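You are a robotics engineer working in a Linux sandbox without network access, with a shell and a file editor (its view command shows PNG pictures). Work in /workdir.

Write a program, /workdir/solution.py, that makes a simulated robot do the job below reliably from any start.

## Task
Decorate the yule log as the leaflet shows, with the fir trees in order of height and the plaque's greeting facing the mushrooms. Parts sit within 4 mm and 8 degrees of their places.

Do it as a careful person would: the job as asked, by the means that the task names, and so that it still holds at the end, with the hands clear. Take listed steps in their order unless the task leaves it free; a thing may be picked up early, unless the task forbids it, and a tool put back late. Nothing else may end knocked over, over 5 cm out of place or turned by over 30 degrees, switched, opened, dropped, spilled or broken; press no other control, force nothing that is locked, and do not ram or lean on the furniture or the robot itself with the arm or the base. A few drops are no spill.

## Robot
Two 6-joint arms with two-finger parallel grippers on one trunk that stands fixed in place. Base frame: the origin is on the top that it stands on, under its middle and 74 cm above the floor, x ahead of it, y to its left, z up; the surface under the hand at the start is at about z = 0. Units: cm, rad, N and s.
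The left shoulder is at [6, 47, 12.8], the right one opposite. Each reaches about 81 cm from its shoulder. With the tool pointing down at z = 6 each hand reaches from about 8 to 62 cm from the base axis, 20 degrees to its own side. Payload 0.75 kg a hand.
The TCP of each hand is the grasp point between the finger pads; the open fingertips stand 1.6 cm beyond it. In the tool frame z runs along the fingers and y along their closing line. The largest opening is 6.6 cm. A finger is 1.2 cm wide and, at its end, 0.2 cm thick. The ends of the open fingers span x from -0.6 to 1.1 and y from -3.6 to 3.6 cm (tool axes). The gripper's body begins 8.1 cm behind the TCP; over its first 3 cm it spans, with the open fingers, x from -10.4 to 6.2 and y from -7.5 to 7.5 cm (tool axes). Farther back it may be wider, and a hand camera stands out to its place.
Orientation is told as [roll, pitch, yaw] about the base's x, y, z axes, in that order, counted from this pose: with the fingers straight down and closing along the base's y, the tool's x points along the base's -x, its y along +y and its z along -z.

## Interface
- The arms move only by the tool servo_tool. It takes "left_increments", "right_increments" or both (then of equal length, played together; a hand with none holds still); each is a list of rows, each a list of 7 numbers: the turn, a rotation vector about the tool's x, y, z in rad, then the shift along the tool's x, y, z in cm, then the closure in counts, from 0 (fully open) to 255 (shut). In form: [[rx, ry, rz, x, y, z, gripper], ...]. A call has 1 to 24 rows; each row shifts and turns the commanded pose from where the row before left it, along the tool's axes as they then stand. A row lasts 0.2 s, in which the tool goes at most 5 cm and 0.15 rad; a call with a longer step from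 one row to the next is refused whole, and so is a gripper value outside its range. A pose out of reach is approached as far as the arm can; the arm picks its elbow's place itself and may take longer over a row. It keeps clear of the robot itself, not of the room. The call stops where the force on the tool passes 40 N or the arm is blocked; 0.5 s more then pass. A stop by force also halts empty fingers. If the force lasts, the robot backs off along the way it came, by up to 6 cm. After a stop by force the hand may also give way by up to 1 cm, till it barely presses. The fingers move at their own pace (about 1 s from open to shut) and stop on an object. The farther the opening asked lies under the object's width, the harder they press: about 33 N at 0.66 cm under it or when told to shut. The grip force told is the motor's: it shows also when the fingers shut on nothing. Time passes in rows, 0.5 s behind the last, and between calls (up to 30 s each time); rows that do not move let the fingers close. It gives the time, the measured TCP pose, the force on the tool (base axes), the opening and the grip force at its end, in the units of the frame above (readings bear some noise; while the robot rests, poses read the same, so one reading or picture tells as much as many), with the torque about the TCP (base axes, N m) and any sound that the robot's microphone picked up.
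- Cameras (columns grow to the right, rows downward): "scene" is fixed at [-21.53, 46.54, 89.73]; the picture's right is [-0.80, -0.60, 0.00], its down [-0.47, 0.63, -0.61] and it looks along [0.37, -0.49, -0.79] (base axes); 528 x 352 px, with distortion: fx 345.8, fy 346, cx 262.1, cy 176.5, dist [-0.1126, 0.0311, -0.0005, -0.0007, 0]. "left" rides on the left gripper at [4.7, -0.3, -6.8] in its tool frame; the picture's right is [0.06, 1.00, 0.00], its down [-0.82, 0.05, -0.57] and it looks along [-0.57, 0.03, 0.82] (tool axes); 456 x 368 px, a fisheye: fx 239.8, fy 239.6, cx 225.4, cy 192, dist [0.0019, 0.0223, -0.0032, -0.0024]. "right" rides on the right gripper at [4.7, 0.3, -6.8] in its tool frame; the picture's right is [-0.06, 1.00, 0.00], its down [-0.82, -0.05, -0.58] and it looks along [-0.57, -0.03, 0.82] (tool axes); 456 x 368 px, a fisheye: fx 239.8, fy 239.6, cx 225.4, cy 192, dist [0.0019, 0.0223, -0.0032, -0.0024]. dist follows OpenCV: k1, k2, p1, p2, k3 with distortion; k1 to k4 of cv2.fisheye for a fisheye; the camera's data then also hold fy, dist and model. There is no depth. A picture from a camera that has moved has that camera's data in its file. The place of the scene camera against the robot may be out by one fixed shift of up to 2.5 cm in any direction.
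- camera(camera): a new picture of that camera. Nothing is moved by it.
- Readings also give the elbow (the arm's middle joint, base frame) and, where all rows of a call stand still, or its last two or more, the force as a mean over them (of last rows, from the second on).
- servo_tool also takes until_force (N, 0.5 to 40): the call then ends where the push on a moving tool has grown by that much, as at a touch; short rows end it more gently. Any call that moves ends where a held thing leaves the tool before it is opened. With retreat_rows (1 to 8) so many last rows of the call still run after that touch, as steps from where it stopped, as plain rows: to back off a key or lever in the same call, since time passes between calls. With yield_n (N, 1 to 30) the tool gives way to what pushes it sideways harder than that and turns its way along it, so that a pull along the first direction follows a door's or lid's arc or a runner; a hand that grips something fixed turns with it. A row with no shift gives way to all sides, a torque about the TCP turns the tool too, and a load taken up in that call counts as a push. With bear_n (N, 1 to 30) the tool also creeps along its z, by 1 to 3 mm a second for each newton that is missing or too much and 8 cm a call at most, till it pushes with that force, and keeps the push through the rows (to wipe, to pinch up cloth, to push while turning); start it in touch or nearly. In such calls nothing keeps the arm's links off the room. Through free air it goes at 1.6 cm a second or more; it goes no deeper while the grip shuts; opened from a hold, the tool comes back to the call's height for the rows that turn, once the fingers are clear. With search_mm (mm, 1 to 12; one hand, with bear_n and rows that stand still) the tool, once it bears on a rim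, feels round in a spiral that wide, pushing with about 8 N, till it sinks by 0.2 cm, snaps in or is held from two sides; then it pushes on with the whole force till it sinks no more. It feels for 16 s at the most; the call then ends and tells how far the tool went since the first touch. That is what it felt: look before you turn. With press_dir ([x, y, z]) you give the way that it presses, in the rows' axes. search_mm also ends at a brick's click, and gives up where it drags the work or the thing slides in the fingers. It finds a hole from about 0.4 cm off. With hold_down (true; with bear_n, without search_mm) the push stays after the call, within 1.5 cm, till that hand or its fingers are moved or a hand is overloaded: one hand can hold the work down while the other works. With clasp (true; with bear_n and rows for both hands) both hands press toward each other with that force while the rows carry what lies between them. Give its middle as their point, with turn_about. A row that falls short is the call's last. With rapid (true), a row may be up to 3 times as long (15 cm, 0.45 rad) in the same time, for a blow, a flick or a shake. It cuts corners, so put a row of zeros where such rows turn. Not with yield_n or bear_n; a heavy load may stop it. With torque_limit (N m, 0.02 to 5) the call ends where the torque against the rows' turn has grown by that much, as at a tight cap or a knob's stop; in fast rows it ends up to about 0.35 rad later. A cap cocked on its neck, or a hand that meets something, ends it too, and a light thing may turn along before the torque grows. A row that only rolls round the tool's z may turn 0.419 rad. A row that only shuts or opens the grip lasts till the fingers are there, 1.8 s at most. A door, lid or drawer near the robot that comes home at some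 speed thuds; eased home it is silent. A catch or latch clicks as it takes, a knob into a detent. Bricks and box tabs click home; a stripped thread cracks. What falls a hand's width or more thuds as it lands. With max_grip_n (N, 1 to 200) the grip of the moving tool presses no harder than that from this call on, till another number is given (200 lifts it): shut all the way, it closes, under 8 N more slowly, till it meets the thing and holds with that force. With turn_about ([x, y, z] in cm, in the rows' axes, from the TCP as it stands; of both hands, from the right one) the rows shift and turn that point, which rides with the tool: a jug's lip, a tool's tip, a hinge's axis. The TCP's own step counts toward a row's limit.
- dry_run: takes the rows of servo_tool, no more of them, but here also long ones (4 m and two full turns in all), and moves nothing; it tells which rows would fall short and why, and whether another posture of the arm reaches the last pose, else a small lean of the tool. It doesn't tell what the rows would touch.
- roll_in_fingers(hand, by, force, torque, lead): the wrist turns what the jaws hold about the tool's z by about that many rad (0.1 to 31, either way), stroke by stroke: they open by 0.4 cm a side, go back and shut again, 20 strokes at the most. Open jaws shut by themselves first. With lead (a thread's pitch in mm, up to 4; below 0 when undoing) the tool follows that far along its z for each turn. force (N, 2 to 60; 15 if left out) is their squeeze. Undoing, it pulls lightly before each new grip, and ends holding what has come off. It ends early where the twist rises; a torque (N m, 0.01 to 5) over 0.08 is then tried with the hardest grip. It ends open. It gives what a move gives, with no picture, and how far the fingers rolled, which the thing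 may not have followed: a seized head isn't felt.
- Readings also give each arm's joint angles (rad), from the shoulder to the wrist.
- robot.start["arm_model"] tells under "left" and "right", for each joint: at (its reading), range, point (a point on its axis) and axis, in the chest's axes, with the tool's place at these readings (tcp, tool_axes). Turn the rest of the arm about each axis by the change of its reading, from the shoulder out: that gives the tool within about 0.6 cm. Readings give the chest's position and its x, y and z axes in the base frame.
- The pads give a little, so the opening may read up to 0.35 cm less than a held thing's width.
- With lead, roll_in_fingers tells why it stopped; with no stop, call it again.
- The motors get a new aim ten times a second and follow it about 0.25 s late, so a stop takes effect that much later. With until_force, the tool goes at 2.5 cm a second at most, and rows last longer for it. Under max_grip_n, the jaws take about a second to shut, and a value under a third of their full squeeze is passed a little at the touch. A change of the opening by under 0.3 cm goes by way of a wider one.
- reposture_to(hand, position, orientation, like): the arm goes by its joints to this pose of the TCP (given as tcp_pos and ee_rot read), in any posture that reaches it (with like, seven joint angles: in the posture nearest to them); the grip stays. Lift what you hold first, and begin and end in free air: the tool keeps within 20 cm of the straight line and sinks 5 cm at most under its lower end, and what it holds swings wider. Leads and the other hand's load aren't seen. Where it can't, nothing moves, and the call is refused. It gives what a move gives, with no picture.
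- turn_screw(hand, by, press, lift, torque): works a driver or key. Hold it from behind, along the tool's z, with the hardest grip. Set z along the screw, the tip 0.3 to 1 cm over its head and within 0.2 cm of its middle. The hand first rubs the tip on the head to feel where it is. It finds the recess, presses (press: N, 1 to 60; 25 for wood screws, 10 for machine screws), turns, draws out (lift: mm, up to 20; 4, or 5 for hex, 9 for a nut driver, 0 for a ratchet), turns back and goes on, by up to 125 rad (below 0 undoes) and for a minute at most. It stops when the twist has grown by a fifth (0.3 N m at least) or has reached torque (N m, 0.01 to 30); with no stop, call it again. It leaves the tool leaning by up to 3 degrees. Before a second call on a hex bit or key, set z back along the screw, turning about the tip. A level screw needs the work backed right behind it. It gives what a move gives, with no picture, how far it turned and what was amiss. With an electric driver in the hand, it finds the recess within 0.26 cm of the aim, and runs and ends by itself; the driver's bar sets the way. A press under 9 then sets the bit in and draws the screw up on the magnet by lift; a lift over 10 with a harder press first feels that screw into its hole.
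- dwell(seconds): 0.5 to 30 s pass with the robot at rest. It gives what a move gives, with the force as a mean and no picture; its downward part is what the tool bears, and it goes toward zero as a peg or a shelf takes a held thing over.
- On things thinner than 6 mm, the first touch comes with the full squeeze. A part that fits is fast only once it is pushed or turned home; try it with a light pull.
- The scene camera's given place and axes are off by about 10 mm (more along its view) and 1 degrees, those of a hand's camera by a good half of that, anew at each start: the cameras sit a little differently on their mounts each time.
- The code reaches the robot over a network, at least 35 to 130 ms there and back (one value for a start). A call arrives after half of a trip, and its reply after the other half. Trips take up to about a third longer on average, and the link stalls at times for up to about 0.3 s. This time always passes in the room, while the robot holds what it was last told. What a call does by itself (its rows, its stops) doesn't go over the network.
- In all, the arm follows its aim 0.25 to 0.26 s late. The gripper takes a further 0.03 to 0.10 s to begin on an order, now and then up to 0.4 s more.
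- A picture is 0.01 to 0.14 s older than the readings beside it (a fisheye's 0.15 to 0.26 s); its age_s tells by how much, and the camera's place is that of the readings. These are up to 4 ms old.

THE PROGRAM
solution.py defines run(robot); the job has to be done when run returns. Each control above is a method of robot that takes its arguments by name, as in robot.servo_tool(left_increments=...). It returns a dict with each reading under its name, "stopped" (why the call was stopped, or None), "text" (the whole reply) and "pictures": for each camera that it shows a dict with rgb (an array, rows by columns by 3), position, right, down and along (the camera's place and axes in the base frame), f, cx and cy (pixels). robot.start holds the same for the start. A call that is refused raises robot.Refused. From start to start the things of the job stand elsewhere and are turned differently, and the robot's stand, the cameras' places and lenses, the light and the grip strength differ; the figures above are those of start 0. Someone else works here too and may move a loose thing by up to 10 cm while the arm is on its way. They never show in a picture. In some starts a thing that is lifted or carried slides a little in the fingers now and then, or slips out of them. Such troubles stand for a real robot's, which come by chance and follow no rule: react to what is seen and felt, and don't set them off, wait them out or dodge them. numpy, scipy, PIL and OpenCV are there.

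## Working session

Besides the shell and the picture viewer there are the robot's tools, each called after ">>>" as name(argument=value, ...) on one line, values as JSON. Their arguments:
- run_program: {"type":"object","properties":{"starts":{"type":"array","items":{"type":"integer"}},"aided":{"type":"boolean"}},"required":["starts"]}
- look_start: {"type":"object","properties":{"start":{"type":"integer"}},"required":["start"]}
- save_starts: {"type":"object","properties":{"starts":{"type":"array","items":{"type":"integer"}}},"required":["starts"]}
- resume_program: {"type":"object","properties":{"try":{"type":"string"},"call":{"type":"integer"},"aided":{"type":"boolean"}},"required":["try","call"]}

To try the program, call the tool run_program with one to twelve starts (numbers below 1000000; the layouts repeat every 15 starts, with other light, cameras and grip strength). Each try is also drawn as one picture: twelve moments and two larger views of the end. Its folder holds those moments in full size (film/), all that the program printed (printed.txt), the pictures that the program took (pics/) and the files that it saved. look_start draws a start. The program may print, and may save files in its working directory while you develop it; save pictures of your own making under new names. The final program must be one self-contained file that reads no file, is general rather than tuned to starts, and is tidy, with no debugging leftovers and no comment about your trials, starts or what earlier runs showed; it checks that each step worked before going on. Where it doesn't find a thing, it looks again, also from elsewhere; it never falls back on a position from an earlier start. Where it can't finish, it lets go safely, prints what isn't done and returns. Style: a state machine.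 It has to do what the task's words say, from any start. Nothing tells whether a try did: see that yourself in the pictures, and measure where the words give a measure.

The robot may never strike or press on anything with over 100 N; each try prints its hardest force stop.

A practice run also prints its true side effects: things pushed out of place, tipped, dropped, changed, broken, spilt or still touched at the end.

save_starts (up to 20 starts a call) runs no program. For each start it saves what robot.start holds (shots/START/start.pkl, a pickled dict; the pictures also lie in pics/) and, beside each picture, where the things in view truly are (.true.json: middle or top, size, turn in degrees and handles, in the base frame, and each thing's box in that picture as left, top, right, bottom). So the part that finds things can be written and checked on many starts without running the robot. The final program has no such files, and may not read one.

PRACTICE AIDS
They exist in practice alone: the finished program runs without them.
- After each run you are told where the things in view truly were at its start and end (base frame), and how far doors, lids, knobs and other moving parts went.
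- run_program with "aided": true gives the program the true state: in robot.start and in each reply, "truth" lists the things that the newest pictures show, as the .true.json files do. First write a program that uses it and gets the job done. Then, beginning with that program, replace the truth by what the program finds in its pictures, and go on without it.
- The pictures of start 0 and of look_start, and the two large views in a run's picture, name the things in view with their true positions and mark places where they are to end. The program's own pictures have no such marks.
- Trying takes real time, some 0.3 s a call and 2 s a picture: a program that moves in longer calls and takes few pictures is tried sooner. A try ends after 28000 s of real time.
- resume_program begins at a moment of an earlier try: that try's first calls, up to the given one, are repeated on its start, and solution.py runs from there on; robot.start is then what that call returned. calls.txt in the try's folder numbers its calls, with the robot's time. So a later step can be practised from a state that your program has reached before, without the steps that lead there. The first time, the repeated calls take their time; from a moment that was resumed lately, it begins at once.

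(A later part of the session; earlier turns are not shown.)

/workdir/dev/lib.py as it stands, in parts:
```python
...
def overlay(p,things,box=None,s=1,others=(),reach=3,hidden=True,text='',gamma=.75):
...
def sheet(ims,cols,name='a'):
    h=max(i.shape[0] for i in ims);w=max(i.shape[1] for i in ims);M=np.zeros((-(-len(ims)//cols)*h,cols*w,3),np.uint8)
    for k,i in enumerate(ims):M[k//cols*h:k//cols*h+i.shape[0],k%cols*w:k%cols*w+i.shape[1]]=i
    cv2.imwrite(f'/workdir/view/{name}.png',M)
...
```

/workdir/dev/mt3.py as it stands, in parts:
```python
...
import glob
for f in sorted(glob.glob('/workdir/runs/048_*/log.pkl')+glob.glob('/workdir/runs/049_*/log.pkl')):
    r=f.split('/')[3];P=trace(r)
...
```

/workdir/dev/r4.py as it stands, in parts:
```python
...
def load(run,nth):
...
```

>>> run_program(starts=[136,137,138,139,140,141,142,143,144,145,146,147])

```text
start 136: the program ran to its end; ended at 1095 s after 512 calls; force stops 0; side effects: none; picture: runs/052_start136/film.png
truly, at the start (base frame, cm): chocolate end plate middle [27.2, 35.0, 4.6], turned -76.0 degrees; chocolate end plate middle [28.5, 29.6, 4.6], turned -76.0 degrees; greeting plaque middle [29.8, 24.3, 2.7], turned 14.0 degrees; tall fir tree middle [27.9, -36.1, 4.8], turned 114.0 degrees; medium fir tree middle [30.6, -42.1, 4.3], turned 114.0 degrees; small fir tree middle [25.3, -30.1, 3.9], turned 114.0 degrees; mushroom stem middle [18.8, 32.4, 1.7], turned 119.0 degrees; mushroom cap middle [22.5, -22.4, 0.9], turned 91.0 degrees; mushroom stem middle [0.8, 27.3, 1.7], turned 123.0 degrees; mushroom cap middle [10.8, -23.7, 0.9], turned 91.0 degrees; mushroom stem middle [16.9, 19.1, 1.7], turned 90.0 degrees; mushroom cap middle [11.2, -32.2, 0.9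], turned 111.0 degrees; yule log leaflet middle [35.2, -2.6, 14.5], turned -90.0 degrees; chocolate rack middle [28.5, 29.6, 0.9], turned -76.0 degrees; yule log middle [16.5, -2.2, 3.8], turned -90.0 degrees; tree block middle [27.9, -36.1, 1.5], turned -66.0 degrees
truly, at the end (base frame, cm): chocolate end plate middle [19.0, 10.6, 4.8], turned -90.0 degrees; chocolate end plate middle [19.1, -15.1, 4.8], turned 90.0 degrees; greeting plaque middle [19.1, -9.5, 8.5], turned -90.0 degrees; tall fir tree middle [19.1, 7.1, 9.4], turned -100.0 degrees; medium fir tree middle [19.1, 1.9, 8.9], turned 111.0 degrees; small fir tree middle [19.2, -2.5, 8.5], turned 81.0 degrees; mushroom cap middle [11.6, 6.4, 4.3], turned -56.0 degrees; mushroom stem middle [11.6, -10.7, 2.5], turned -76.0 degrees; mushroom cap middle [11.3, 0.3, 4.3], turned 11.0 degrees; mushroom stem middle [11.2, 0.3, 2.5], turned -179.0 degrees; mushroom cap middle [11.6, -10.8, 4.3], turned -117.0 degrees; tree block middle [28.2, -35.9, 1.5], turned -66.0 degrees; chocolate rack middle [28.4, 29.9, 0.9], turned -75.0 degrees; yule log leaflet middle [35.2, -2.6, 14.5], turned -90.0 degrees; yule log middle [16.5, -2.2, 3.8], turned -90.0 degrees
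The yule log is decorated.

start 137: the program ran to its end; ended at 1052 s after 494 calls; force stops 0; side effects: none; picture: runs/052_start137/film.png
truly, at the start (base frame, cm): chocolate end plate middle [17.2, 30.7, 4.6], turned -84.0 degrees; chocolate end plate middle [17.8, 25.2, 4.6], turned -84.0 degrees; greeting plaque middle [18.5, 19.7, 2.7], turned 6.0 degrees; tall fir tree middle [25.6, -36.2, 4.8], turned 69.0 degrees; medium fir tree middle [23.3, -42.3, 4.3], turned 69.0 degrees; small fir tree middle [27.9, -30.0, 3.9], turned 69.0 degrees; mushroom stem middle [1.1, 22.3, 1.7], turned 116.0 degrees; mushroom cap middle [11.6, -22.5, 0.9], turned 89.0 degrees; mushroom stem middle [4.9, 28.8, 1.7], turned 110.0 degrees; mushroom cap middle [10.1, -31.1, 0.9], turned 109.0 degrees; mushroom stem middle [1.7, 11.7, 1.7], turned 85.0 degrees; mushroom cap middle [4.2, -31.7, 0.9], turned 69.0 degrees; yule log leaflet middle [36.8, 0.6, 14.5], turned -91.0 degrees; yule log middle [16.5, -2.2, 3.8], turned -90.0 degrees; tree block middle [25.6, -36.2, 1.5], turned -111.0 degrees; chocolate rack middle [17.8, 25.2, 0.9], turned -84.0 degrees
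truly, at the end (base frame, cm): chocolate end plate middle [19.1, -15.0, 4.8], turned -90.0 degrees; chocolate end plate middle [19.2, 10.6, 4.8], turned -90.0 degrees; greeting plaque middle [19.1, -9.5, 8.5], turned -90.0 degrees; tall fir tree middle [19.1, 7.1, 9.4], turned -139.0 degrees; medium fir tree middle [19.1, 2.0, 8.9], turned -69.0 degrees; small fir tree middle [19.1, -2.5, 8.5], turned -141.0 degrees; mushroom stem middle [11.6, 6.3, 2.5], turned -73.0 degrees; mushroom cap middle [11.2, 0.5, 4.3], turned 159.0 degrees; mushroom stem middle [11.6, -10.7, 2.5], turned -49.0 degrees; mushroom cap middle [11.6, 6.3, 4.3], turned -111.0 degrees; mushroom stem middle [11.2, 0.4, 2.5], turned -64.0 degrees; mushroom cap middle [11.6, -10.6, 4.3], turned -180.0 degrees; tree block middle [25.3, -36.1, 1.5], turned -112.0 degrees; chocolate rack middle [17.8, 25.2, 0.9], turned -84.0 degrees; yule log middle [16.5, -2.2, 3.8], turned -90.0 degrees; yule log leaflet middle [36.8, 0.6, 14.5], turned -91.0 degrees
The yule log is decorated.

start 138: the program ran to its end; ended at 1215 s after 576 calls; force stops 0; side effects: none; picture: runs/052_start138/film.png
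truly, at the start (base frame, cm): chocolate end plate middle [26.2, 36.7, 4.6], turned -69.0 degrees; chocolate end plate middle [28.2, 31.5, 4.6], turned -69.0 degrees; greeting plaque middle [30.2, 26.4, 2.7], turned 21.0 degrees; tall fir tree middle [20.0, -30.9, 4.8], turned 76.0 degrees; medium fir tree middle [18.3, -37.2, 4.3], turned 76.0 degrees; small fir tree middle [21.6, -24.5, 3.9], turned 76.0 degrees; mushroom stem middle [1.2, 30.7, 1.7], turned 54.0 degrees; mushroom cap middle [7.6, -19.1, 0.9], turned 126.0 degrees; mushroom stem middle [13.8, 24.5, 1.7], turned 68.0 degrees; mushroom cap middle [7.4, -26.2, 0.9], turned 77.0 degrees; mushroom stem middle [4.2, 19.5, 1.7], turned 120.0 degrees; mushroom cap middle [-0.1, -30.8, 0.9], turned 75.0 degrees; chocolate rack middle [28.2, 31.5, 0.9], turned -69.0 degrees; yule log leaflet middle [35.9, -3.6, 14.5], turned -93.0 degrees; yule log middle [16.5, 2.8, 3.8], turned -90.0 degrees; tree block middle [20.0, -30.9, 1.5], turned -104.0 degrees
truly, at the end (base frame, cm): chocolate end plate middle [19.1, 15.6, 4.8], turned -90.0 degrees; chocolate end plate middle [19.0, -10.1, 4.8], turned 90.0 degrees; greeting plaque middle [19.1, -4.5, 8.5], turned -90.0 degrees; tall fir tree middle [19.1, 12.1, 9.4], turned -119.0 degrees; medium fir tree middle [19.1, 6.9, 8.9], turned 0.0 degrees; small fir tree middle [19.1, 2.5, 8.5], turned -111.0 degrees; mushroom stem middle [11.6, 11.3, 2.5], turned 5.0 degrees; mushroom cap middle [11.6, -5.6, 4.3], turned -14.0 degrees; mushroom stem middle [11.5, -5.7, 2.5], turned -152.0 degrees; mushroom cap middle [11.3, 5.3, 4.3], turned -112.0 degrees; mushroom stem middle [11.3, 5.2, 2.5], turned 150.0 degrees; mushroom cap middle [11.6, 11.4, 4.3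], turned -136.0 degrees; tree block middle [19.8, -30.7, 1.5], turned -105.0 degrees; chocolate rack middle [28.2, 31.5, 0.9], turned -69.0 degrees; yule log leaflet middle [35.9, -3.6, 14.5], turned -93.0 degrees; yule log middle [16.5, 2.7, 3.8], turned -90.0 degrees
carry: the left arm finds no clear way
fetch: the plate is not where it was
The yule log is decorated.

start 139: the program ran to its end; ended at 1074 s after 491 calls; force stops 0; side effects: none; picture: runs/052_start139/film.png
truly, at the start (base frame, cm): chocolate end plate middle [18.2, 32.7, 4.6], turned -82.0 degrees; chocolate end plate middle [19.0, 27.3, 4.6], turned -82.0 degrees; greeting plaque middle [19.8, 21.8, 2.7], turned 8.0 degrees; tall fir tree middle [22.5, -34.3, 4.8], turned 80.0 degrees; medium fir tree middle [21.4, -40.8, 4.3], turned 80.0 degrees; small fir tree middle [23.6, -27.8, 3.9], turned 80.0 degrees; mushroom stem middle [9.9, 31.8, 1.7], turned 64.0 degrees; mushroom cap middle [13.7, -23.9, 0.9], turned 108.0 degrees; mushroom stem middle [3.5, 27.3, 1.7], turned 90.0 degrees; mushroom cap middle [4.3, -31.9, 0.9], turned 52.0 degrees; mushroom stem middle [2.2, 8.0, 1.7], turned 103.0 degrees; mushroom cap middle [11.0, -30.2, 0.9], turned 93.0 degrees; yule log leaflet middle [36.2, 1.4, 14.5], turned -92.0 degrees; tree block middle [22.5, -34.3, 1.5], turned -100.0 degrees; yule log middle [16.5, -2.2, 3.8], turned -90.0 degrees; chocolate rack middle [19.0, 27.3, 0.9], turned -82.0 degrees
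truly, at the end (base frame, cm): chocolate end plate middle [19.1, 10.5, 4.8], turned 90.0 degrees; chocolate end plate middle [19.1, -15.1, 4.8], turned 90.0 degrees; greeting plaque middle [19.1, -9.5, 8.5], turned -90.0 degrees; tall fir tree middle [19.1, 7.1, 9.4], turned 10.0 degrees; medium fir tree middle [19.1, 1.9, 8.9], turned 50.0 degrees; small fir tree middle [19.1, -2.6, 8.5], turned 39.0 degrees; mushroom stem middle [11.6, -10.7, 2.5], turned -127.0 degrees; mushroom cap middle [11.3, 0.4, 4.3], turned 17.0 degrees; mushroom stem middle [11.2, 0.3, 2.5], turned -61.0 degrees; mushroom cap middle [11.5, -10.7, 4.3], turned -160.0 degrees; mushroom cap middle [11.6, 6.3, 4.3], turned -119.0 degrees; tree block middle [22.3, -34.4, 1.5], turned -100.0 degrees; chocolate rack middle [19.0, 27.4, 0.9], turned -81.0 degrees; yule log middle [16.5, -2.3, 3.8], turned -90.0 degrees; yule log leaflet middle [36.2, 1.4, 14.5], turned -92.0 degrees
The yule log is decorated.

start 140: the program ran to its end; ended at 1034 s after 483 calls; force stops 0; side effects: none; picture: runs/052_start140/film.png
truly, at the start (base frame, cm): chocolate end plate middle [16.5, 32.6, 4.6], turned -79.0 degrees; chocolate end plate middle [17.6, 27.2, 4.6], turned -79.0 degrees; greeting plaque middle [18.6, 21.8, 2.7], turned 11.0 degrees; tall fir tree middle [25.0, -34.8, 4.8], turned 68.0 degrees; medium fir tree middle [22.5, -40.9, 4.3], turned 68.0 degrees; small fir tree middle [27.5, -28.7, 3.9], turned 68.0 degrees; mushroom stem middle [2.0, 29.9, 1.7], turned 93.0 degrees; mushroom cap middle [14.7, -22.5, 0.9], turned 128.0 degrees; mushroom stem middle [2.8, 25.3, 1.7], turned 99.0 degrees; mushroom cap middle [7.0, -32.2, 0.9], turned 87.0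 degrees; mushroom stem middle [4.0, 17.6, 1.7], turned 94.0 degrees; mushroom cap middle [14.1, -35.0, 0.9], turned 99.0 degrees; yule log leaflet middle [34.6, -1.6, 14.5], turned -89.0 degrees; yule log middle [16.5, -2.2, 3.8], turned -90.0 degrees; tree block middle [25.0, -34.8, 1.5], turned -112.0 degrees; chocolate rack middle [17.6, 27.2, 0.9], turned -79.0 degrees
truly, at the end (base frame, cm): chocolate end plate middle [19.0, -15.1, 4.8], turned -90.0 degrees; chocolate end plate middle [19.0, 10.5, 4.8], turned -90.0 degrees; greeting plaque middle [19.1, -9.6, 8.5], turned -90.0 degrees; tall fir tree middle [19.1, 7.0, 9.4], turned -150.0 degrees; medium fir tree middle [19.1, 1.9, 8.9], turned -80.0 degrees; small fir tree middle [19.2, -2.6, 8.5], turned -169.0 degrees; mushroom stem middle [11.5, 6.2, 2.5], turned -26.0 degrees; mushroom cap middle [11.3, 0.2, 4.3], turned 29.0 degrees; mushroom stem middle [11.3, 0.3, 2.5], turned 130.0 degrees; mushroom cap middle [11.6, 6.2, 4.3], turned -172.0 degrees; mushroom stem middle [11.5, -10.7, 2.5], turned 14.0 degrees; mushroom cap middle [11.6, -10.7, 4.3], turned -80.0 degrees; tree block middle [25.1, -34.8, 1.5], turned -112.0 degrees; chocolate rack middle [17.6, 27.1, 0.9], turned -79.0 degrees; yule log middle [16.5, -2.3, 3.8], turned -90.0 degrees; yule log leaflet middle [34.6, -1.6, 14.5], turned -89.0 degrees
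The yule log is decorated.

start 141: the program ran to its end; ended at 1104 s after 521 calls; force stops 0; side effects: none; picture: runs/052_start141/film.png
truly, at the start (base frame, cm): chocolate end plate middle [29.2, 37.7, 4.6], turned -59.0 degrees; chocolate end plate middle [32.0, 33.0, 4.6], turned -59.0 degrees; greeting plaque middle [34.8, 28.2, 2.7], turned 31.0 degrees; tall fir tree middle [20.0, -31.4, 4.8], turned 83.0 degrees; medium fir tree middle [19.2, -38.0, 4.3], turned 83.0 degrees; small fir tree middle [20.8, -24.9, 3.9], turned 83.0 degrees; mushroom stem middle [17.8, 29.9, 1.7], turned 65.0 degrees; mushroom cap middle [3.6, -13.4, 0.9], turned 72.0 degrees; mushroom stem middle [0.9, 32.1, 1.7], turned 96.0 degrees; mushroom cap middle [5.9, -23.8, 0.9], turned 127.0 degrees; mushroom stem middle [1.9, 20.0, 1.7], turned 119.0 degrees; mushroom cap middle [-0.3, -31.3, 0.9], turned 122.0 degrees; yule log leaflet middle [32.9, 0.5, 14.5], turned -90.0 degrees; chocolate rack middle [32.0, 33.0, 0.9], turned -59.0 degrees; yule log middle [16.5, 2.8, 3.8], turned -90.0 degrees; tree block middle [20.0, -31.4, 1.5], turned -97.0 degrees
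truly, at the end (base frame, cm): chocolate end plate middle [19.2, 15.6, 4.8], turned -90.0 degrees; chocolate end plate middle [19.2, -10.1, 4.8], turned 90.0 degrees; greeting plaque middle [19.1, -4.6, 8.5], turned -90.0 degrees; tall fir tree middle [19.1, 12.0, 9.4], turned 9.0 degrees; medium fir tree middle [19.1, 6.9, 8.9], turned 0.0 degrees; small fir tree middle [19.2, 2.4, 8.5], turned 80.0 degrees; mushroom stem middle [11.3, 5.3, 2.5], turned 56.0 degrees; mushroom cap middle [11.6, -5.6, 4.3], turned -58.0 degrees; mushroom cap middle [11.3, 5.3, 4.3], turned 26.0 degrees; mushroom stem middle [11.6, -5.7, 2.5], turned -150.0 degrees; mushroom cap middle [11.6, 11.3, 4.3], turned -88.0 degrees; tree block middle [20.2, -31.4, 1.5], turned -97.0 degrees; chocolate rack middle [31.9, 33.1, 0.9], turned -59.0 degrees; yule log middle [16.5, 2.7, 3.8], turned -90.0 degrees; yule log leaflet middle [32.9, 0.5, 14.5], turned -90.0 degrees
The yule log is decorated.

start 142: the program ran to its end; ended at 1397 s after 650 calls; force stops 0; side effects: none; picture: runs/052_start142/film.png
truly, at the start (base frame, cm): chocolate end plate middle [17.6, 37.2, 4.6], turned -93.0 degrees; chocolate end plate middle [17.4, 31.7, 4.6], turned -93.0 degrees; greeting plaque middle [17.1, 26.2, 2.7], turned -3.0 degrees; tall fir tree middle [20.2, -31.2, 4.8], turned 104.0 degrees; medium fir tree middle [21.8, -37.6, 4.3], turned 104.0 degrees; small fir tree middle [18.6, -24.8, 3.9], turned 104.0 degrees; mushroom stem middle [-0.5, 20.9, 1.7], turned 126.0 degrees; mushroom cap middle [4.1, -17.2, 0.9], turned 68.0 degrees; mushroom stem middle [9.0, 27.8, 1.7], turned 121.0 degrees; mushroom cap middle [10.9, -32.7, 0.9], turned 52.0 degrees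; mushroom stem middle [9.1, 21.5, 1.7], turned 118.0 degrees; mushroom cap middle [2.5, -34.3, 0.9], turned 88.0 degrees; yule log leaflet middle [36.2, -8.0, 14.5], turned -88.0 degrees; yule log middle [16.5, -2.2, 3.8], turned -90.0 degrees; tree block middle [20.2, -31.2, 1.5], turned -76.0 degrees; chocolate rack middle [17.4, 31.7, 0.9], turned -93.0 degrees
truly, at the end (base frame, cm): chocolate end plate middle [19.1, 10.6, 4.8], turned 90.0 degrees; chocolate end plate middle [19.1, -15.1, 4.8], turned -90.0 degrees; greeting plaque middle [19.1, -9.5, 8.5], turned -90.0 degrees; tall fir tree middle [19.1, 7.1, 9.4], turned -100.0 degrees; medium fir tree middle [19.1, 2.0, 8.9], turned -14.0 degrees; small fir tree middle [19.1, -2.5, 8.5], turned 110.0 degrees; mushroom stem middle [11.5, -10.7, 2.5], turned -94.0 degrees; mushroom cap middle [11.3, 0.4, 4.3], turned -2.0 degrees; mushroom stem middle [11.3, 0.3, 2.5], turned -159.0 degrees; mushroom cap middle [11.6, -10.7, 4.3], turned 143.0 degrees; mushroom stem middle [11.5, 6.3, 2.5], turned -91.0 degrees; mushroom cap middle [11.4, 6.3, 4.3], turned 138.0 degrees; tree block middle [20.0, -31.2, 1.5], turned -76.0 degrees; chocolate rack middle [17.4, 31.9, 0.9], turned -92.0 degrees; yule log leaflet middle [36.2, -8.0, 14.5], turned -88.0 degrees; yule log middle [16.5, -2.2, 3.8], turned -90.0 degrees
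insert: the medium fir tree does not go in
The yule log is decorated.

start 143: the program ran to its end; ended at 1049 s after 487 calls; force stops 0; side effects: none; picture: runs/052_start143/film.png
truly, at the start (base frame, cm): chocolate end plate middle [20.2, 37.1, 4.6], turned -92.0 degrees; chocolate end plate middle [20.0, 31.6, 4.6], turned -92.0 degrees; greeting plaque middle [19.7, 26.1, 2.7], turned -2.0 degrees; tall fir tree middle [22.3, -30.2, 4.8], turned 80.0 degrees; medium fir tree middle [21.2, -36.8, 4.3], turned 80.0 degrees; small fir tree middle [23.4, -23.7, 3.9], turned 80.0 degrees; mushroom stem middle [0.5, 25.3, 1.7], turned 59.0 degrees; mushroom cap middle [13.1, -22.7, 0.9], turned 122.0 degrees; mushroom stem middle [3.6, 30.7, 1.7], turned 76.0 degrees; mushroom cap middle [8.6, -33.9, 0.9], turned 94.0 degrees; mushroom stem middle [1.5, 18.2, 1.7], turned 126.0 degrees; mushroom cap middle [1.2, -29.4, 0.9], turned 107.0 degrees; yule log leaflet middle [34.5, 2.7, 14.5], turned -87.0 degrees; yule log middle [16.5, -2.2, 3.8], turned -90.0 degrees; tree block middle [22.3, -30.2, 1.5], turned -100.0 degrees; chocolate rack middle [20.0, 31.6, 0.9], turned -92.0 degrees
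truly, at the end (base frame, cm): chocolate end plate middle [19.1, -15.1, 4.8], turned -90.0 degrees; chocolate end plate middle [19.2, 10.6, 4.8], turned -90.0 degrees; greeting plaque middle [19.1, -9.5, 8.5], turned -90.0 degrees; tall fir tree middle [19.1, 7.1, 9.4], turned 20.0 degrees; medium fir tree middle [19.1, 1.9, 8.9], turned 40.0 degrees; small fir tree middle [19.1, -2.5, 8.5], turned 61.0 degrees; mushroom cap middle [11.5, 6.2, 4.3], turned 113.0 degrees; mushroom stem middle [11.6, -10.7, 2.5], turned -54.0 degrees; mushroom cap middle [11.6, -10.6, 4.3], turned 175.0 degrees; mushroom stem middle [11.2, 0.3, 2.5], turned -154.0 degrees; mushroom cap middle [11.3, 0.3, 4.3], turned -33.0 degrees; tree block middle [22.5, -30.1, 1.5], turned -100.0 degrees; chocolate rack middle [20.0, 31.8, 0.9], turned -92.0 degrees; yule log leaflet middle [34.5, 2.7, 14.5], turned -87.0 degrees; yule log middle [16.5, -2.3, 3.8], turned -90.0 degrees
The yule log is decorated.

start 144: the program ran to its end; ended at 1169 s after 554 calls; force stops 0; side effects: none; picture: runs/052_start144/film.png
truly, at the start (base frame, cm): chocolate end plate middle [28.7, 30.7, 4.6], turned -69.0 degrees; chocolate end plate middle [30.7, 25.6, 4.6], turned -69.0 degrees; greeting plaque middle [32.6, 20.5, 2.7], turned 21.0 degrees; tall fir tree middle [21.6, -31.7, 4.8], turned 92.0 degrees; medium fir tree middle [21.8, -38.3, 4.3], turned 92.0 degrees; small fir tree middle [21.4, -25.1, 3.9], turned 92.0 degrees; mushroom stem middle [0.3, 32.1, 1.7], turned 94.0 degrees; mushroom cap middle [2.0, -19.2, 0.9], turned 87.0 degrees; mushroom stem middle [15.7, 23.4, 1.7], turned 85.0 degrees; mushroom cap middle [10.3, -33.0, 0.9], turned 121.0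 degrees; mushroom stem middle [3.0, 19.6, 1.7], turned 96.0 degrees; mushroom cap middle [0.4, -29.8, 0.9], turned 112.0 degrees; yule log leaflet middle [34.3, -9.8, 14.5], turned -87.0 degrees; yule log middle [16.5, -2.2, 3.8], turned -90.0 degrees; tree block middle [21.6, -31.7, 1.5], turned -88.0 degrees; chocolate rack middle [30.7, 25.6, 0.9], turned -69.0 degrees
truly, at the end (base frame, cm): chocolate end plate middle [19.1, 10.5, 4.8], turned -90.0 degrees; chocolate end plate middle [19.0, -15.2, 4.8], turned 90.0 degrees; greeting plaque middle [19.1, -9.6, 8.5], turned -90.0 degrees; tall fir tree middle [19.1, 7.0, 9.4], turned -100.0 degrees; medium fir tree middle [19.0, 1.9, 8.9], turned -80.0 degrees; small fir tree middle [19.1, -2.6, 8.5], turned -170.0 degrees; mushroom stem middle [11.5, -10.8, 2.5], turned 34.0 degrees; mushroom cap middle [11.5, 6.2, 4.3], turned -84.0 degrees; mushroom stem middle [11.2, 0.2, 2.5], turned 85.0 degrees; mushroom cap middle [11.5, -10.7, 4.3], turned -130.0 degrees; mushroom stem middle [11.5, 6.2, 2.5], turned 126.0 degrees; mushroom cap middle [11.3, 0.3, 4.3], turned -8.0 degrees; tree block middle [21.5, -31.9, 1.5], turned -89.0 degrees; chocolate rack middle [30.6, 25.8, 0.9], turned -68.0 degrees; yule log leaflet middle [34.3, -9.8, 14.5], turned -87.0 degrees; yule log middle [16.5, -2.3, 3.8], turned -90.0 degrees
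The yule log is decorated.

start 145: the program ran to its end; ended at 1295 s after 584 calls; force stops 0; side effects: none; picture: runs/052_start145/film.png
truly, at the start (base frame, cm): chocolate end plate middle [16.1, 32.0, 4.6], turned -90.0 degrees; chocolate end plate middle [16.1, 26.5, 4.6], turned -90.0 degrees; greeting plaque middle [16.2, 21.0, 2.7], turned 0.0 degrees; tall fir tree middle [19.9, -32.5, 4.8], turned 90.0 degrees; medium fir tree middle [19.8, -39.1, 4.3], turned 90.0 degrees; small fir tree middle [19.9, -25.9, 3.9], turned 90.0 degrees; mushroom stem middle [5.8, 31.3, 1.7], turned 111.0 degrees; mushroom cap middle [2.1, -17.8, 0.9], turned 110.0 degrees; mushroom stem middle [1.1, 18.9, 1.7], turned 78.0 degrees; mushroom cap middle [2.4, -30.3, 0.9], turned 60.0 degrees; mushroom stem middle [2.0, 8.3, 1.7], turned 123.0 degrees; mushroom cap middle [11.1, -34.8, 0.9], turned 94.0 degrees; yule log leaflet middle [35.4, 1.6, 14.5], turned -90.0 degrees; yule log middle [16.5, -2.2, 3.8], turned -90.0 degrees; chocolate rack middle [16.1, 26.5, 0.9], turned -90.0 degrees; tree block middle [19.9, -32.5, 1.5], turned -90.0 degrees
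truly, at the end (base frame, cm): chocolate end plate middle [19.1, -15.1, 4.8], turned -90.0 degrees; chocolate end plate middle [19.0, 10.6, 4.8], turned -90.0 degrees; greeting plaque middle [19.1, -9.5, 8.5], turned -90.0 degrees; tall fir tree middle [19.1, 7.1, 9.4], turned -101.0 degrees; medium fir tree middle [19.1, 2.0, 8.9], turned -49.0 degrees; small fir tree middle [19.1, -2.5, 8.5], turned 39.0 degrees; mushroom stem middle [11.6, -10.7, 2.5], turned -27.0 degrees; mushroom cap middle [11.3, 0.4, 4.3], turned 11.0 degrees; mushroom stem middle [11.2, 0.3, 2.5], turned 160.0 degrees; mushroom cap middle [11.6, -10.6, 4.3], turned -160.0 degrees; mushroom stem middle [11.5, 6.3, 2.5], turned -176.0 degrees; mushroom cap middle [11.6, 6.4, 4.3], turned -176.0 degrees; tree block middle [19.7, -32.3, 1.5], turned -91.0 degrees; chocolate rack middle [16.1, 26.5, 0.9], turned -90.0 degrees; yule log middle [16.5, -2.2, 3.8], turned -90.0 degrees; yule log leaflet middle [35.4, 1.6, 14.5], turned -90.0 degrees
fetch: the left arm was stopped: out of reach
carry: the left arm was stopped: out of reach
The yule log is decorated.

start 146: the program ran to its end; ended at 1063 s after 487 calls; force stops 0; side effects: none; picture: runs/052_start146/film.png
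truly, at the start (base frame, cm): chocolate end plate middle [16.8, 35.2, 4.6], turned -72.0 degrees; chocolate end plate middle [18.4, 29.9, 4.6], turned -72.0 degrees; greeting plaque middle [20.1, 24.7, 2.7], turned 18.0 degrees; tall fir tree middle [20.1, -31.7, 4.8], turned 85.0 degrees; medium fir tree middle [19.5, -38.3, 4.3], turned 85.0 degrees; small fir tree middle [20.7, -25.1, 3.9], turned 85.0 degrees; mushroom stem middle [2.5, 32.4, 1.7], turned 69.0 degrees; mushroom cap middle [3.9, -24.3, 0.9], turned 110.0 degrees; mushroom stem middle [7.8, 26.6, 1.7], turned 62.0 degrees; mushroom cap middle [10.0, -29.1, 0.9], turned 120.0 degrees; mushroom stem middle [5.0, 13.8, 1.7], turned 128.0 degrees; mushroom cap middle [0.1, -34.2, 0.9], turned 65.0 degrees; yule log leaflet middle [34.0, -7.8, 14.5], turned -92.0 degrees; tree block middle [20.1, -31.7, 1.5], turned -95.0 degrees; chocolate rack middle [18.4, 29.9, 0.9], turned -72.0 degrees; yule log middle [16.5, -2.2, 3.8], turned -90.0 degrees
truly, at the end (base frame, cm): chocolate end plate middle [19.1, -15.1, 4.8], turned -90.0 degrees; chocolate end plate middle [19.1, 10.5, 4.8], turned -90.0 degrees; greeting plaque middle [19.1, -9.6, 8.5], turned -90.0 degrees; tall fir tree middle [19.2, 7.0, 9.4], turned -100.0 degrees; medium fir tree middle [19.1, 2.0, 8.9], turned 21.0 degrees; small fir tree middle [19.1, -2.6, 8.5], turned -168.0 degrees; mushroom stem middle [11.5, -10.7, 2.5], turned -63.0 degrees; mushroom cap middle [11.3, 0.4, 4.3], turned -30.0 degrees; mushroom stem middle [11.2, 0.3, 2.5], turned 133.0 degrees; mushroom cap middle [11.5, 6.3, 4.3], turned -177.0 degrees; mushroom cap middle [11.6, -10.6, 4.3], turned 137.0 degrees; tree block middle [20.3, -31.5, 1.5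], turned -95.0 degrees; chocolate rack middle [18.4, 30.1, 0.9], turned -72.0 degrees; yule log leaflet middle [34.0, -7.8, 14.5], turned -92.0 degrees; yule log middle [16.5, -2.3, 3.8], turned -90.0 degrees
The yule log is decorated.

start 147: the program ran to its end; ended at 1158 s after 543 calls; force stops 0; side effects: none; picture: runs/052_start147/film.png
truly, at the start (base frame, cm): chocolate end plate middle [20.5, 30.8, 4.6], turned -111.0 degrees; chocolate end plate middle [18.6, 25.6, 4.6], turned -111.0 degrees; greeting plaque middle [16.7, 20.5, 2.7], turned -21.0 degrees; tall fir tree middle [22.9, -35.9, 4.8], turned 83.0 degrees; medium fir tree middle [22.1, -42.5, 4.3], turned 83.0 degrees; small fir tree middle [23.7, -29.4, 3.9], turned 83.0 degrees; mushroom stem middle [0.9, 32.6, 1.7], turned 66.0 degrees; mushroom cap middle [4.2, -19.8, 0.9], turned 72.0 degrees; mushroom stem middle [1.0, 19.4, 1.7], turned 99.0 degrees; mushroom cap middle [3.1, -33.2, 0.9], turned 76.0 degrees; mushroom stem middle [-0.4, 13.7, 1.7], turned 115.0 degrees; mushroom cap middle [11.5, -35.9, 0.9], turned 96.0 degrees; yule log leaflet middle [35.6, 3.3, 14.5], turned -86.0 degrees; yule log middle [16.5, -2.2, 3.8], turned -90.0 degrees; tree block middle [22.9, -35.9, 1.5], turned -97.0 degrees; chocolate rack middle [18.6, 25.6, 0.9], turned -111.0 degrees
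truly, at the end (base frame, cm): chocolate end plate middle [19.2, 10.6, 4.8], turned -90.0 degrees; chocolate end plate middle [19.0, -15.1, 4.8], turned 90.0 degrees; greeting plaque middle [19.1, -9.4, 8.5], turned -90.0 degrees; tall fir tree middle [19.1, 7.0, 9.4], turned -100.0 degrees; medium fir tree middle [19.2, 2.0, 8.9], turned -61.0 degrees; small fir tree middle [19.2, -2.5, 8.5], turned -100.0 degrees; mushroom stem middle [11.6, -10.7, 2.5], turned -55.0 degrees; mushroom cap middle [11.6, 6.4, 4.3], turned 33.0 degrees; mushroom stem middle [11.3, 0.3, 2.5], turned -159.0 degrees; mushroom cap middle [11.6, -10.6, 4.3], turned 138.0 degrees; mushroom cap middle [11.3, 0.4, 4.3], turned 92.0 degrees; tree block middle [22.6, -36.0, 1.5], turned -97.0 degrees; chocolate rack middle [18.8, 26.2, 0.9], turned -110.0 degrees; yule log leaflet middle [35.6, 3.3, 14.5], turned -86.0 degrees; yule log middle [16.5, -2.2, 3.8], turned -90.0 degrees
fetch: the cap is not where it was
The yule log is decorated.
```

```bash
cd /workdir; cmp solution.py dev/baseline6.py && echo same; cd dev; python - <<'E'
from lib import *
import glob,os
ims=[]
for s in range(136,148):
    F=sorted(glob.glob(f'/workdir/runs/052_start{s}/pics/*.png'),key=lambda f:int(os.path.basename(f).split('_')[0]))
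    im=cv2.imread(F[-1])[0:290,40:416];im=cv2.rotate(im,cv2.ROTATE_180);cv2.putText(im,str(s),(3,14),0,.5,(0,255,255));ims.append(im)
sheet(ims,4)
worst={}
for f in sorted(glob.glob('/workdir/runs/049_*/log.pkl')):
    for t in pickle.load(open(f,'rb'))['pics'][-1]['truth']: worst[t['name']]=max(worst.get(t['name'],0),t['tilt'])
print(worst)
E
```

```text
same
{'chocolate end plate': 0, 'greeting plaque': 0, 'tall fir tree': 0, 'medium fir tree': 0, 'small fir tree': 0, 'mushroom stem': 0, 'mushroom cap': 0, 'yule log': 0, 'chocolate rack': 0, 'yule log leaflet': 0, 'tree block': 0}
```

View /workdir/view/a.png

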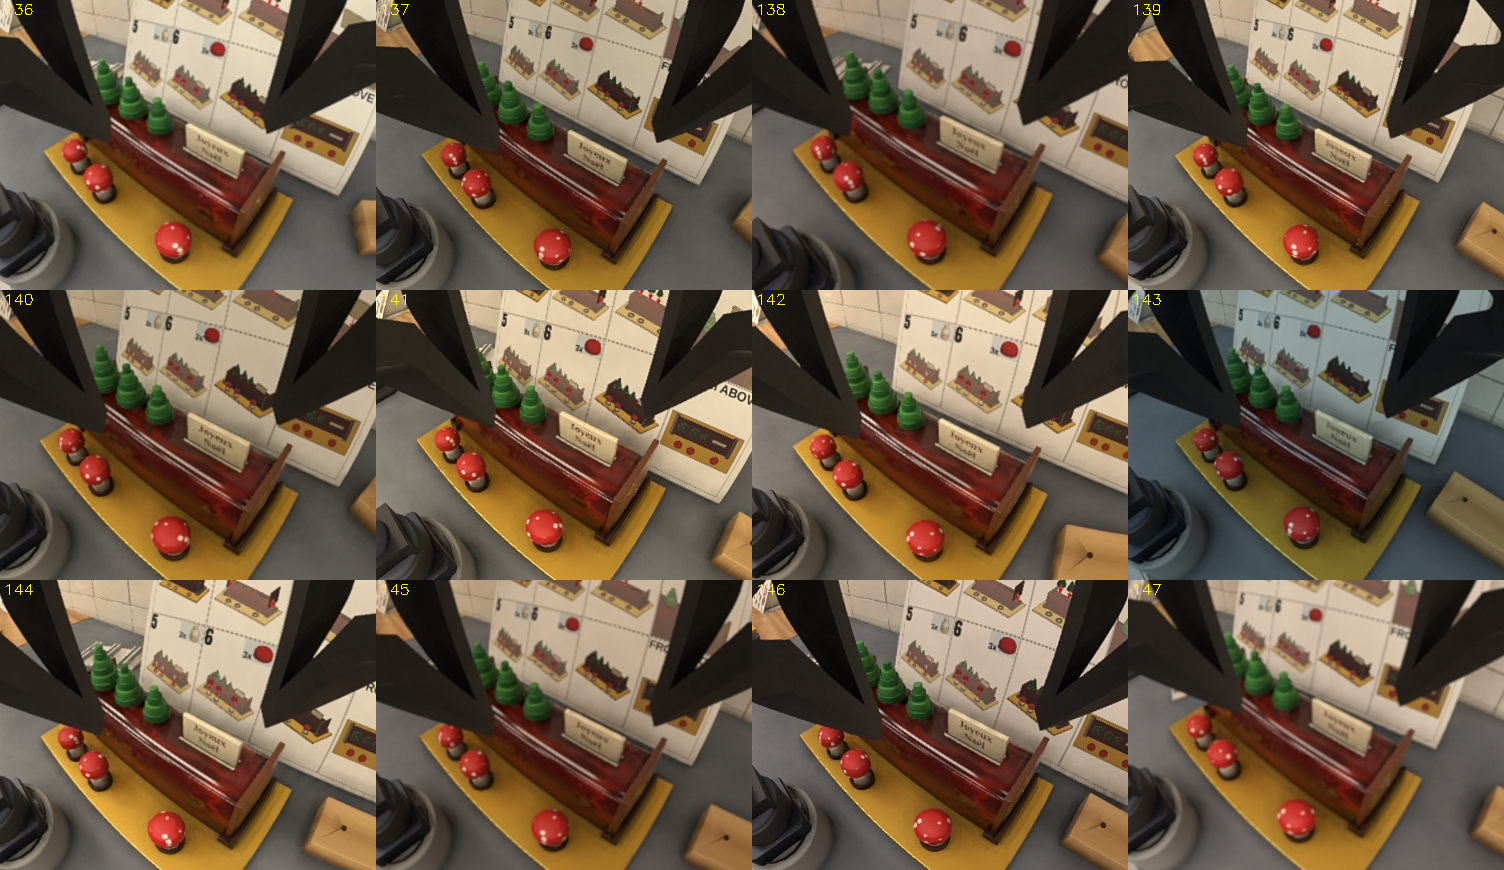

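>>> save_starts(starts=[136,137,138,139,140,141,142,143,144,145,146,147])

```text
shots/136: start.pkl, pics/000_scene.true.json, pics/000_right.true.json, pics/000_left.true.json
shots/137: start.pkl, pics/000_scene.true.json, pics/000_right.true.json, pics/000_left.true.json
shots/138: start.pkl, pics/000_scene.true.json, pics/000_right.true.json, pics/000_left.true.json
shots/139: start.pkl, pics/000_scene.true.json, pics/000_right.true.json, pics/000_left.true.json
shots/140: start.pkl, pics/000_scene.true.json, pics/000_right.true.json, pics/000_left.true.json
shots/141: start.pkl, pics/000_scene.true.json, pics/000_right.true.json, pics/000_left.true.json
shots/142: start.pkl, pics/000_scene.true.json, pics/000_right.true.json, pics/000_left.true.json
shots/143: start.pkl, pics/000_scene.true.json, pics/000_right.true.json, pics/000_left.true.json
shots/144: start.pkl, pics/000_scene.true.json, pics/000_right.true.json, pics/000_left.true.json
shots/145: start.pkl, pics/000_scene.true.json, pics/000_right.true.json, pics/000_left.true.json
shots/146: start.pkl, pics/000_scene.true.json, pics/000_right.true.json, pics/000_left.true.json
shots/147: start.pkl, pics/000_scene.true.json, pics/000_right.true.json, pics/000_left.true.json
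```

```bash
cd /workdir/dev; for s in 142 138; do python rp.py 052_start$s & done; wait; python - <<'E'
from lib import *
for s,a,b in ((142,24,52),(138,0,30)):
    job,P=pickle.load(open(f'/tmp/052_start{s}.pkl','rb'))
    print(s,' '.join(f"{i}:{p.name[4]}({p.tool[0,3]:.1f},{p.tool[1,3]:.1f},{p.tool[2,3]:.1f})" for i,p in enumerate(P) if a<=i<b))
E
```

```text
052_start138 95 [16.51  3.08  0.  ]
052_start142 96 [15.95 -2.2   0.  ]
142 24:r(18.5,7.0,14.4) 25:r(21.5,-37.6,9.6) 26:r(21.2,-37.7,6.6) 27:r(21.2,-37.7,5.2) 28:r(18.9,1.5,13.6) 29:r(18.7,1.9,13.6) 30:r(18.4,1.8,12.5) 31:r(18.3,1.9,12.7) 32:r(18.5,1.8,13.1) 33:r(18.5,1.9,13.1) 34:r(18.5,1.9,13.0) 35:r(18.5,1.9,13.1) 36:r(18.5,1.9,13.0) 37:r(21.2,-37.6,9.8) 38:r(21.3,-37.7,6.6) 39:r(21.2,-37.7,5.1) 40:r(18.5,1.7,13.8) 41:r(18.3,1.7,12.8) 42:r(18.4,1.8,14.4) 43:r(18.1,-25.1,9.8) 44:r(17.8,-25.0,6.6) 45:r(17.8,-25.0,5.1) 46:r(18.7,-2.9,13.8) 47:r(18.6,-2.7,12.8) 48:r(18.6,-2.5,14.3) 49:l(16.5,31.4,10.5) 50:l(16.2,21.1,10.4) 51:l(15.7,26.3,8.9)
138 0:l(25.2,30.8,13.4) 1:l(25.3,30.8,10.3) 2:l(25.4,30.7,8.8) 3:l(25.0,30.9,13.1) 4:l(28.2,29.3,18.9) 5:l(31.0,33.0,19.0) 6:l(26.3,33.7,18.7) 7:l(24.3,30.8,13.0) 8:l(24.9,30.5,10.2) 9:l(25.0,30.5,9.0) 10:r(24.0,-3.4,25.0) 11:l(11.5,0.6,17.9) 12:r(7.1,-7.1,22.3) 13:r(7.9,-5.5,20.3) 14:r(8.4,-4.8,19.1) 15:r(15.2,-10.8,11.8) 16:r(15.4,-9.9,11.1) 17:r(17.5,-6.3,14.3) 18:r(18.7,-6.0,14.4) 19:l(23.3,36.2,13.5) 20:l(23.1,36.1,10.8) 21:l(23.4,36.2,8.9) 22:l(15.1,16.6,12.0) 23:l(15.6,16.0,11.1) 24:l(17.6,12.3,14.3) 25:l(18.9,12.0,14.3) 26:r(20.0,-30.0,9.6) 27:r(19.6,-30.5,6.7) 28:r(19.7,-30.4,5.3) 29:r(19.2,11.9,13.7)
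```

```bash
cd /workdir/dev; python - <<'E'
from lib import *
ims=[]
job,P=pickle.load(open('/tmp/052_start142.pkl','rb'))
for i in (27,28,29,30,33,36,39,40): ims.append(overlay(P[i],[],(130,30,330,250),1.3,text=f'142 {i}'))
job,P=pickle.load(open('/tmp/052_start138.pkl','rb'))
for i in (2,3): ims.append(overlay(P[i],[],(80,0,380,330),.86,text=f'138 {i}'))
sheet(ims,5)
E
```

```text
(no output)
```

View /workdir/view/a.png

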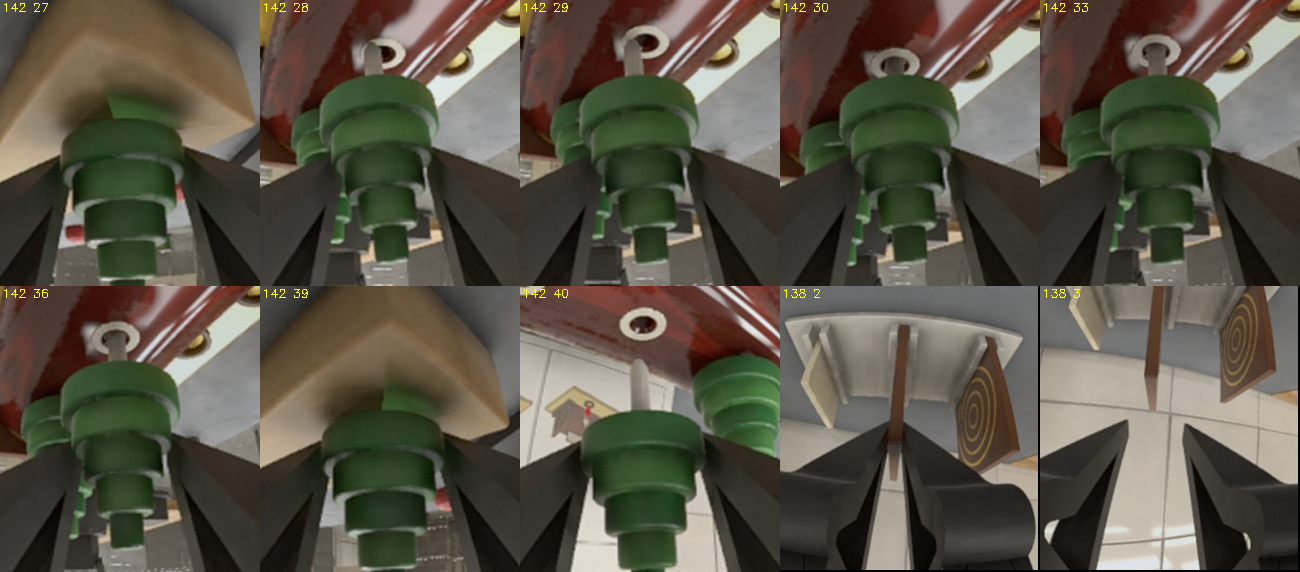

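```bash
cd /workdir && cmp solution.py dev/baseline6.py && echo same && python3 -m py_compile solution.py && echo compiles && wc -l solution.py && grep -nE "truth|open\(|pickle|imwrite|np\.save|np\.load|\.save\(" solution.py | head; grep -niE "start [0-9]+|trial|earlier run|debug" solution.py | head
```

```text
same
compiles
2129 solution.py
```

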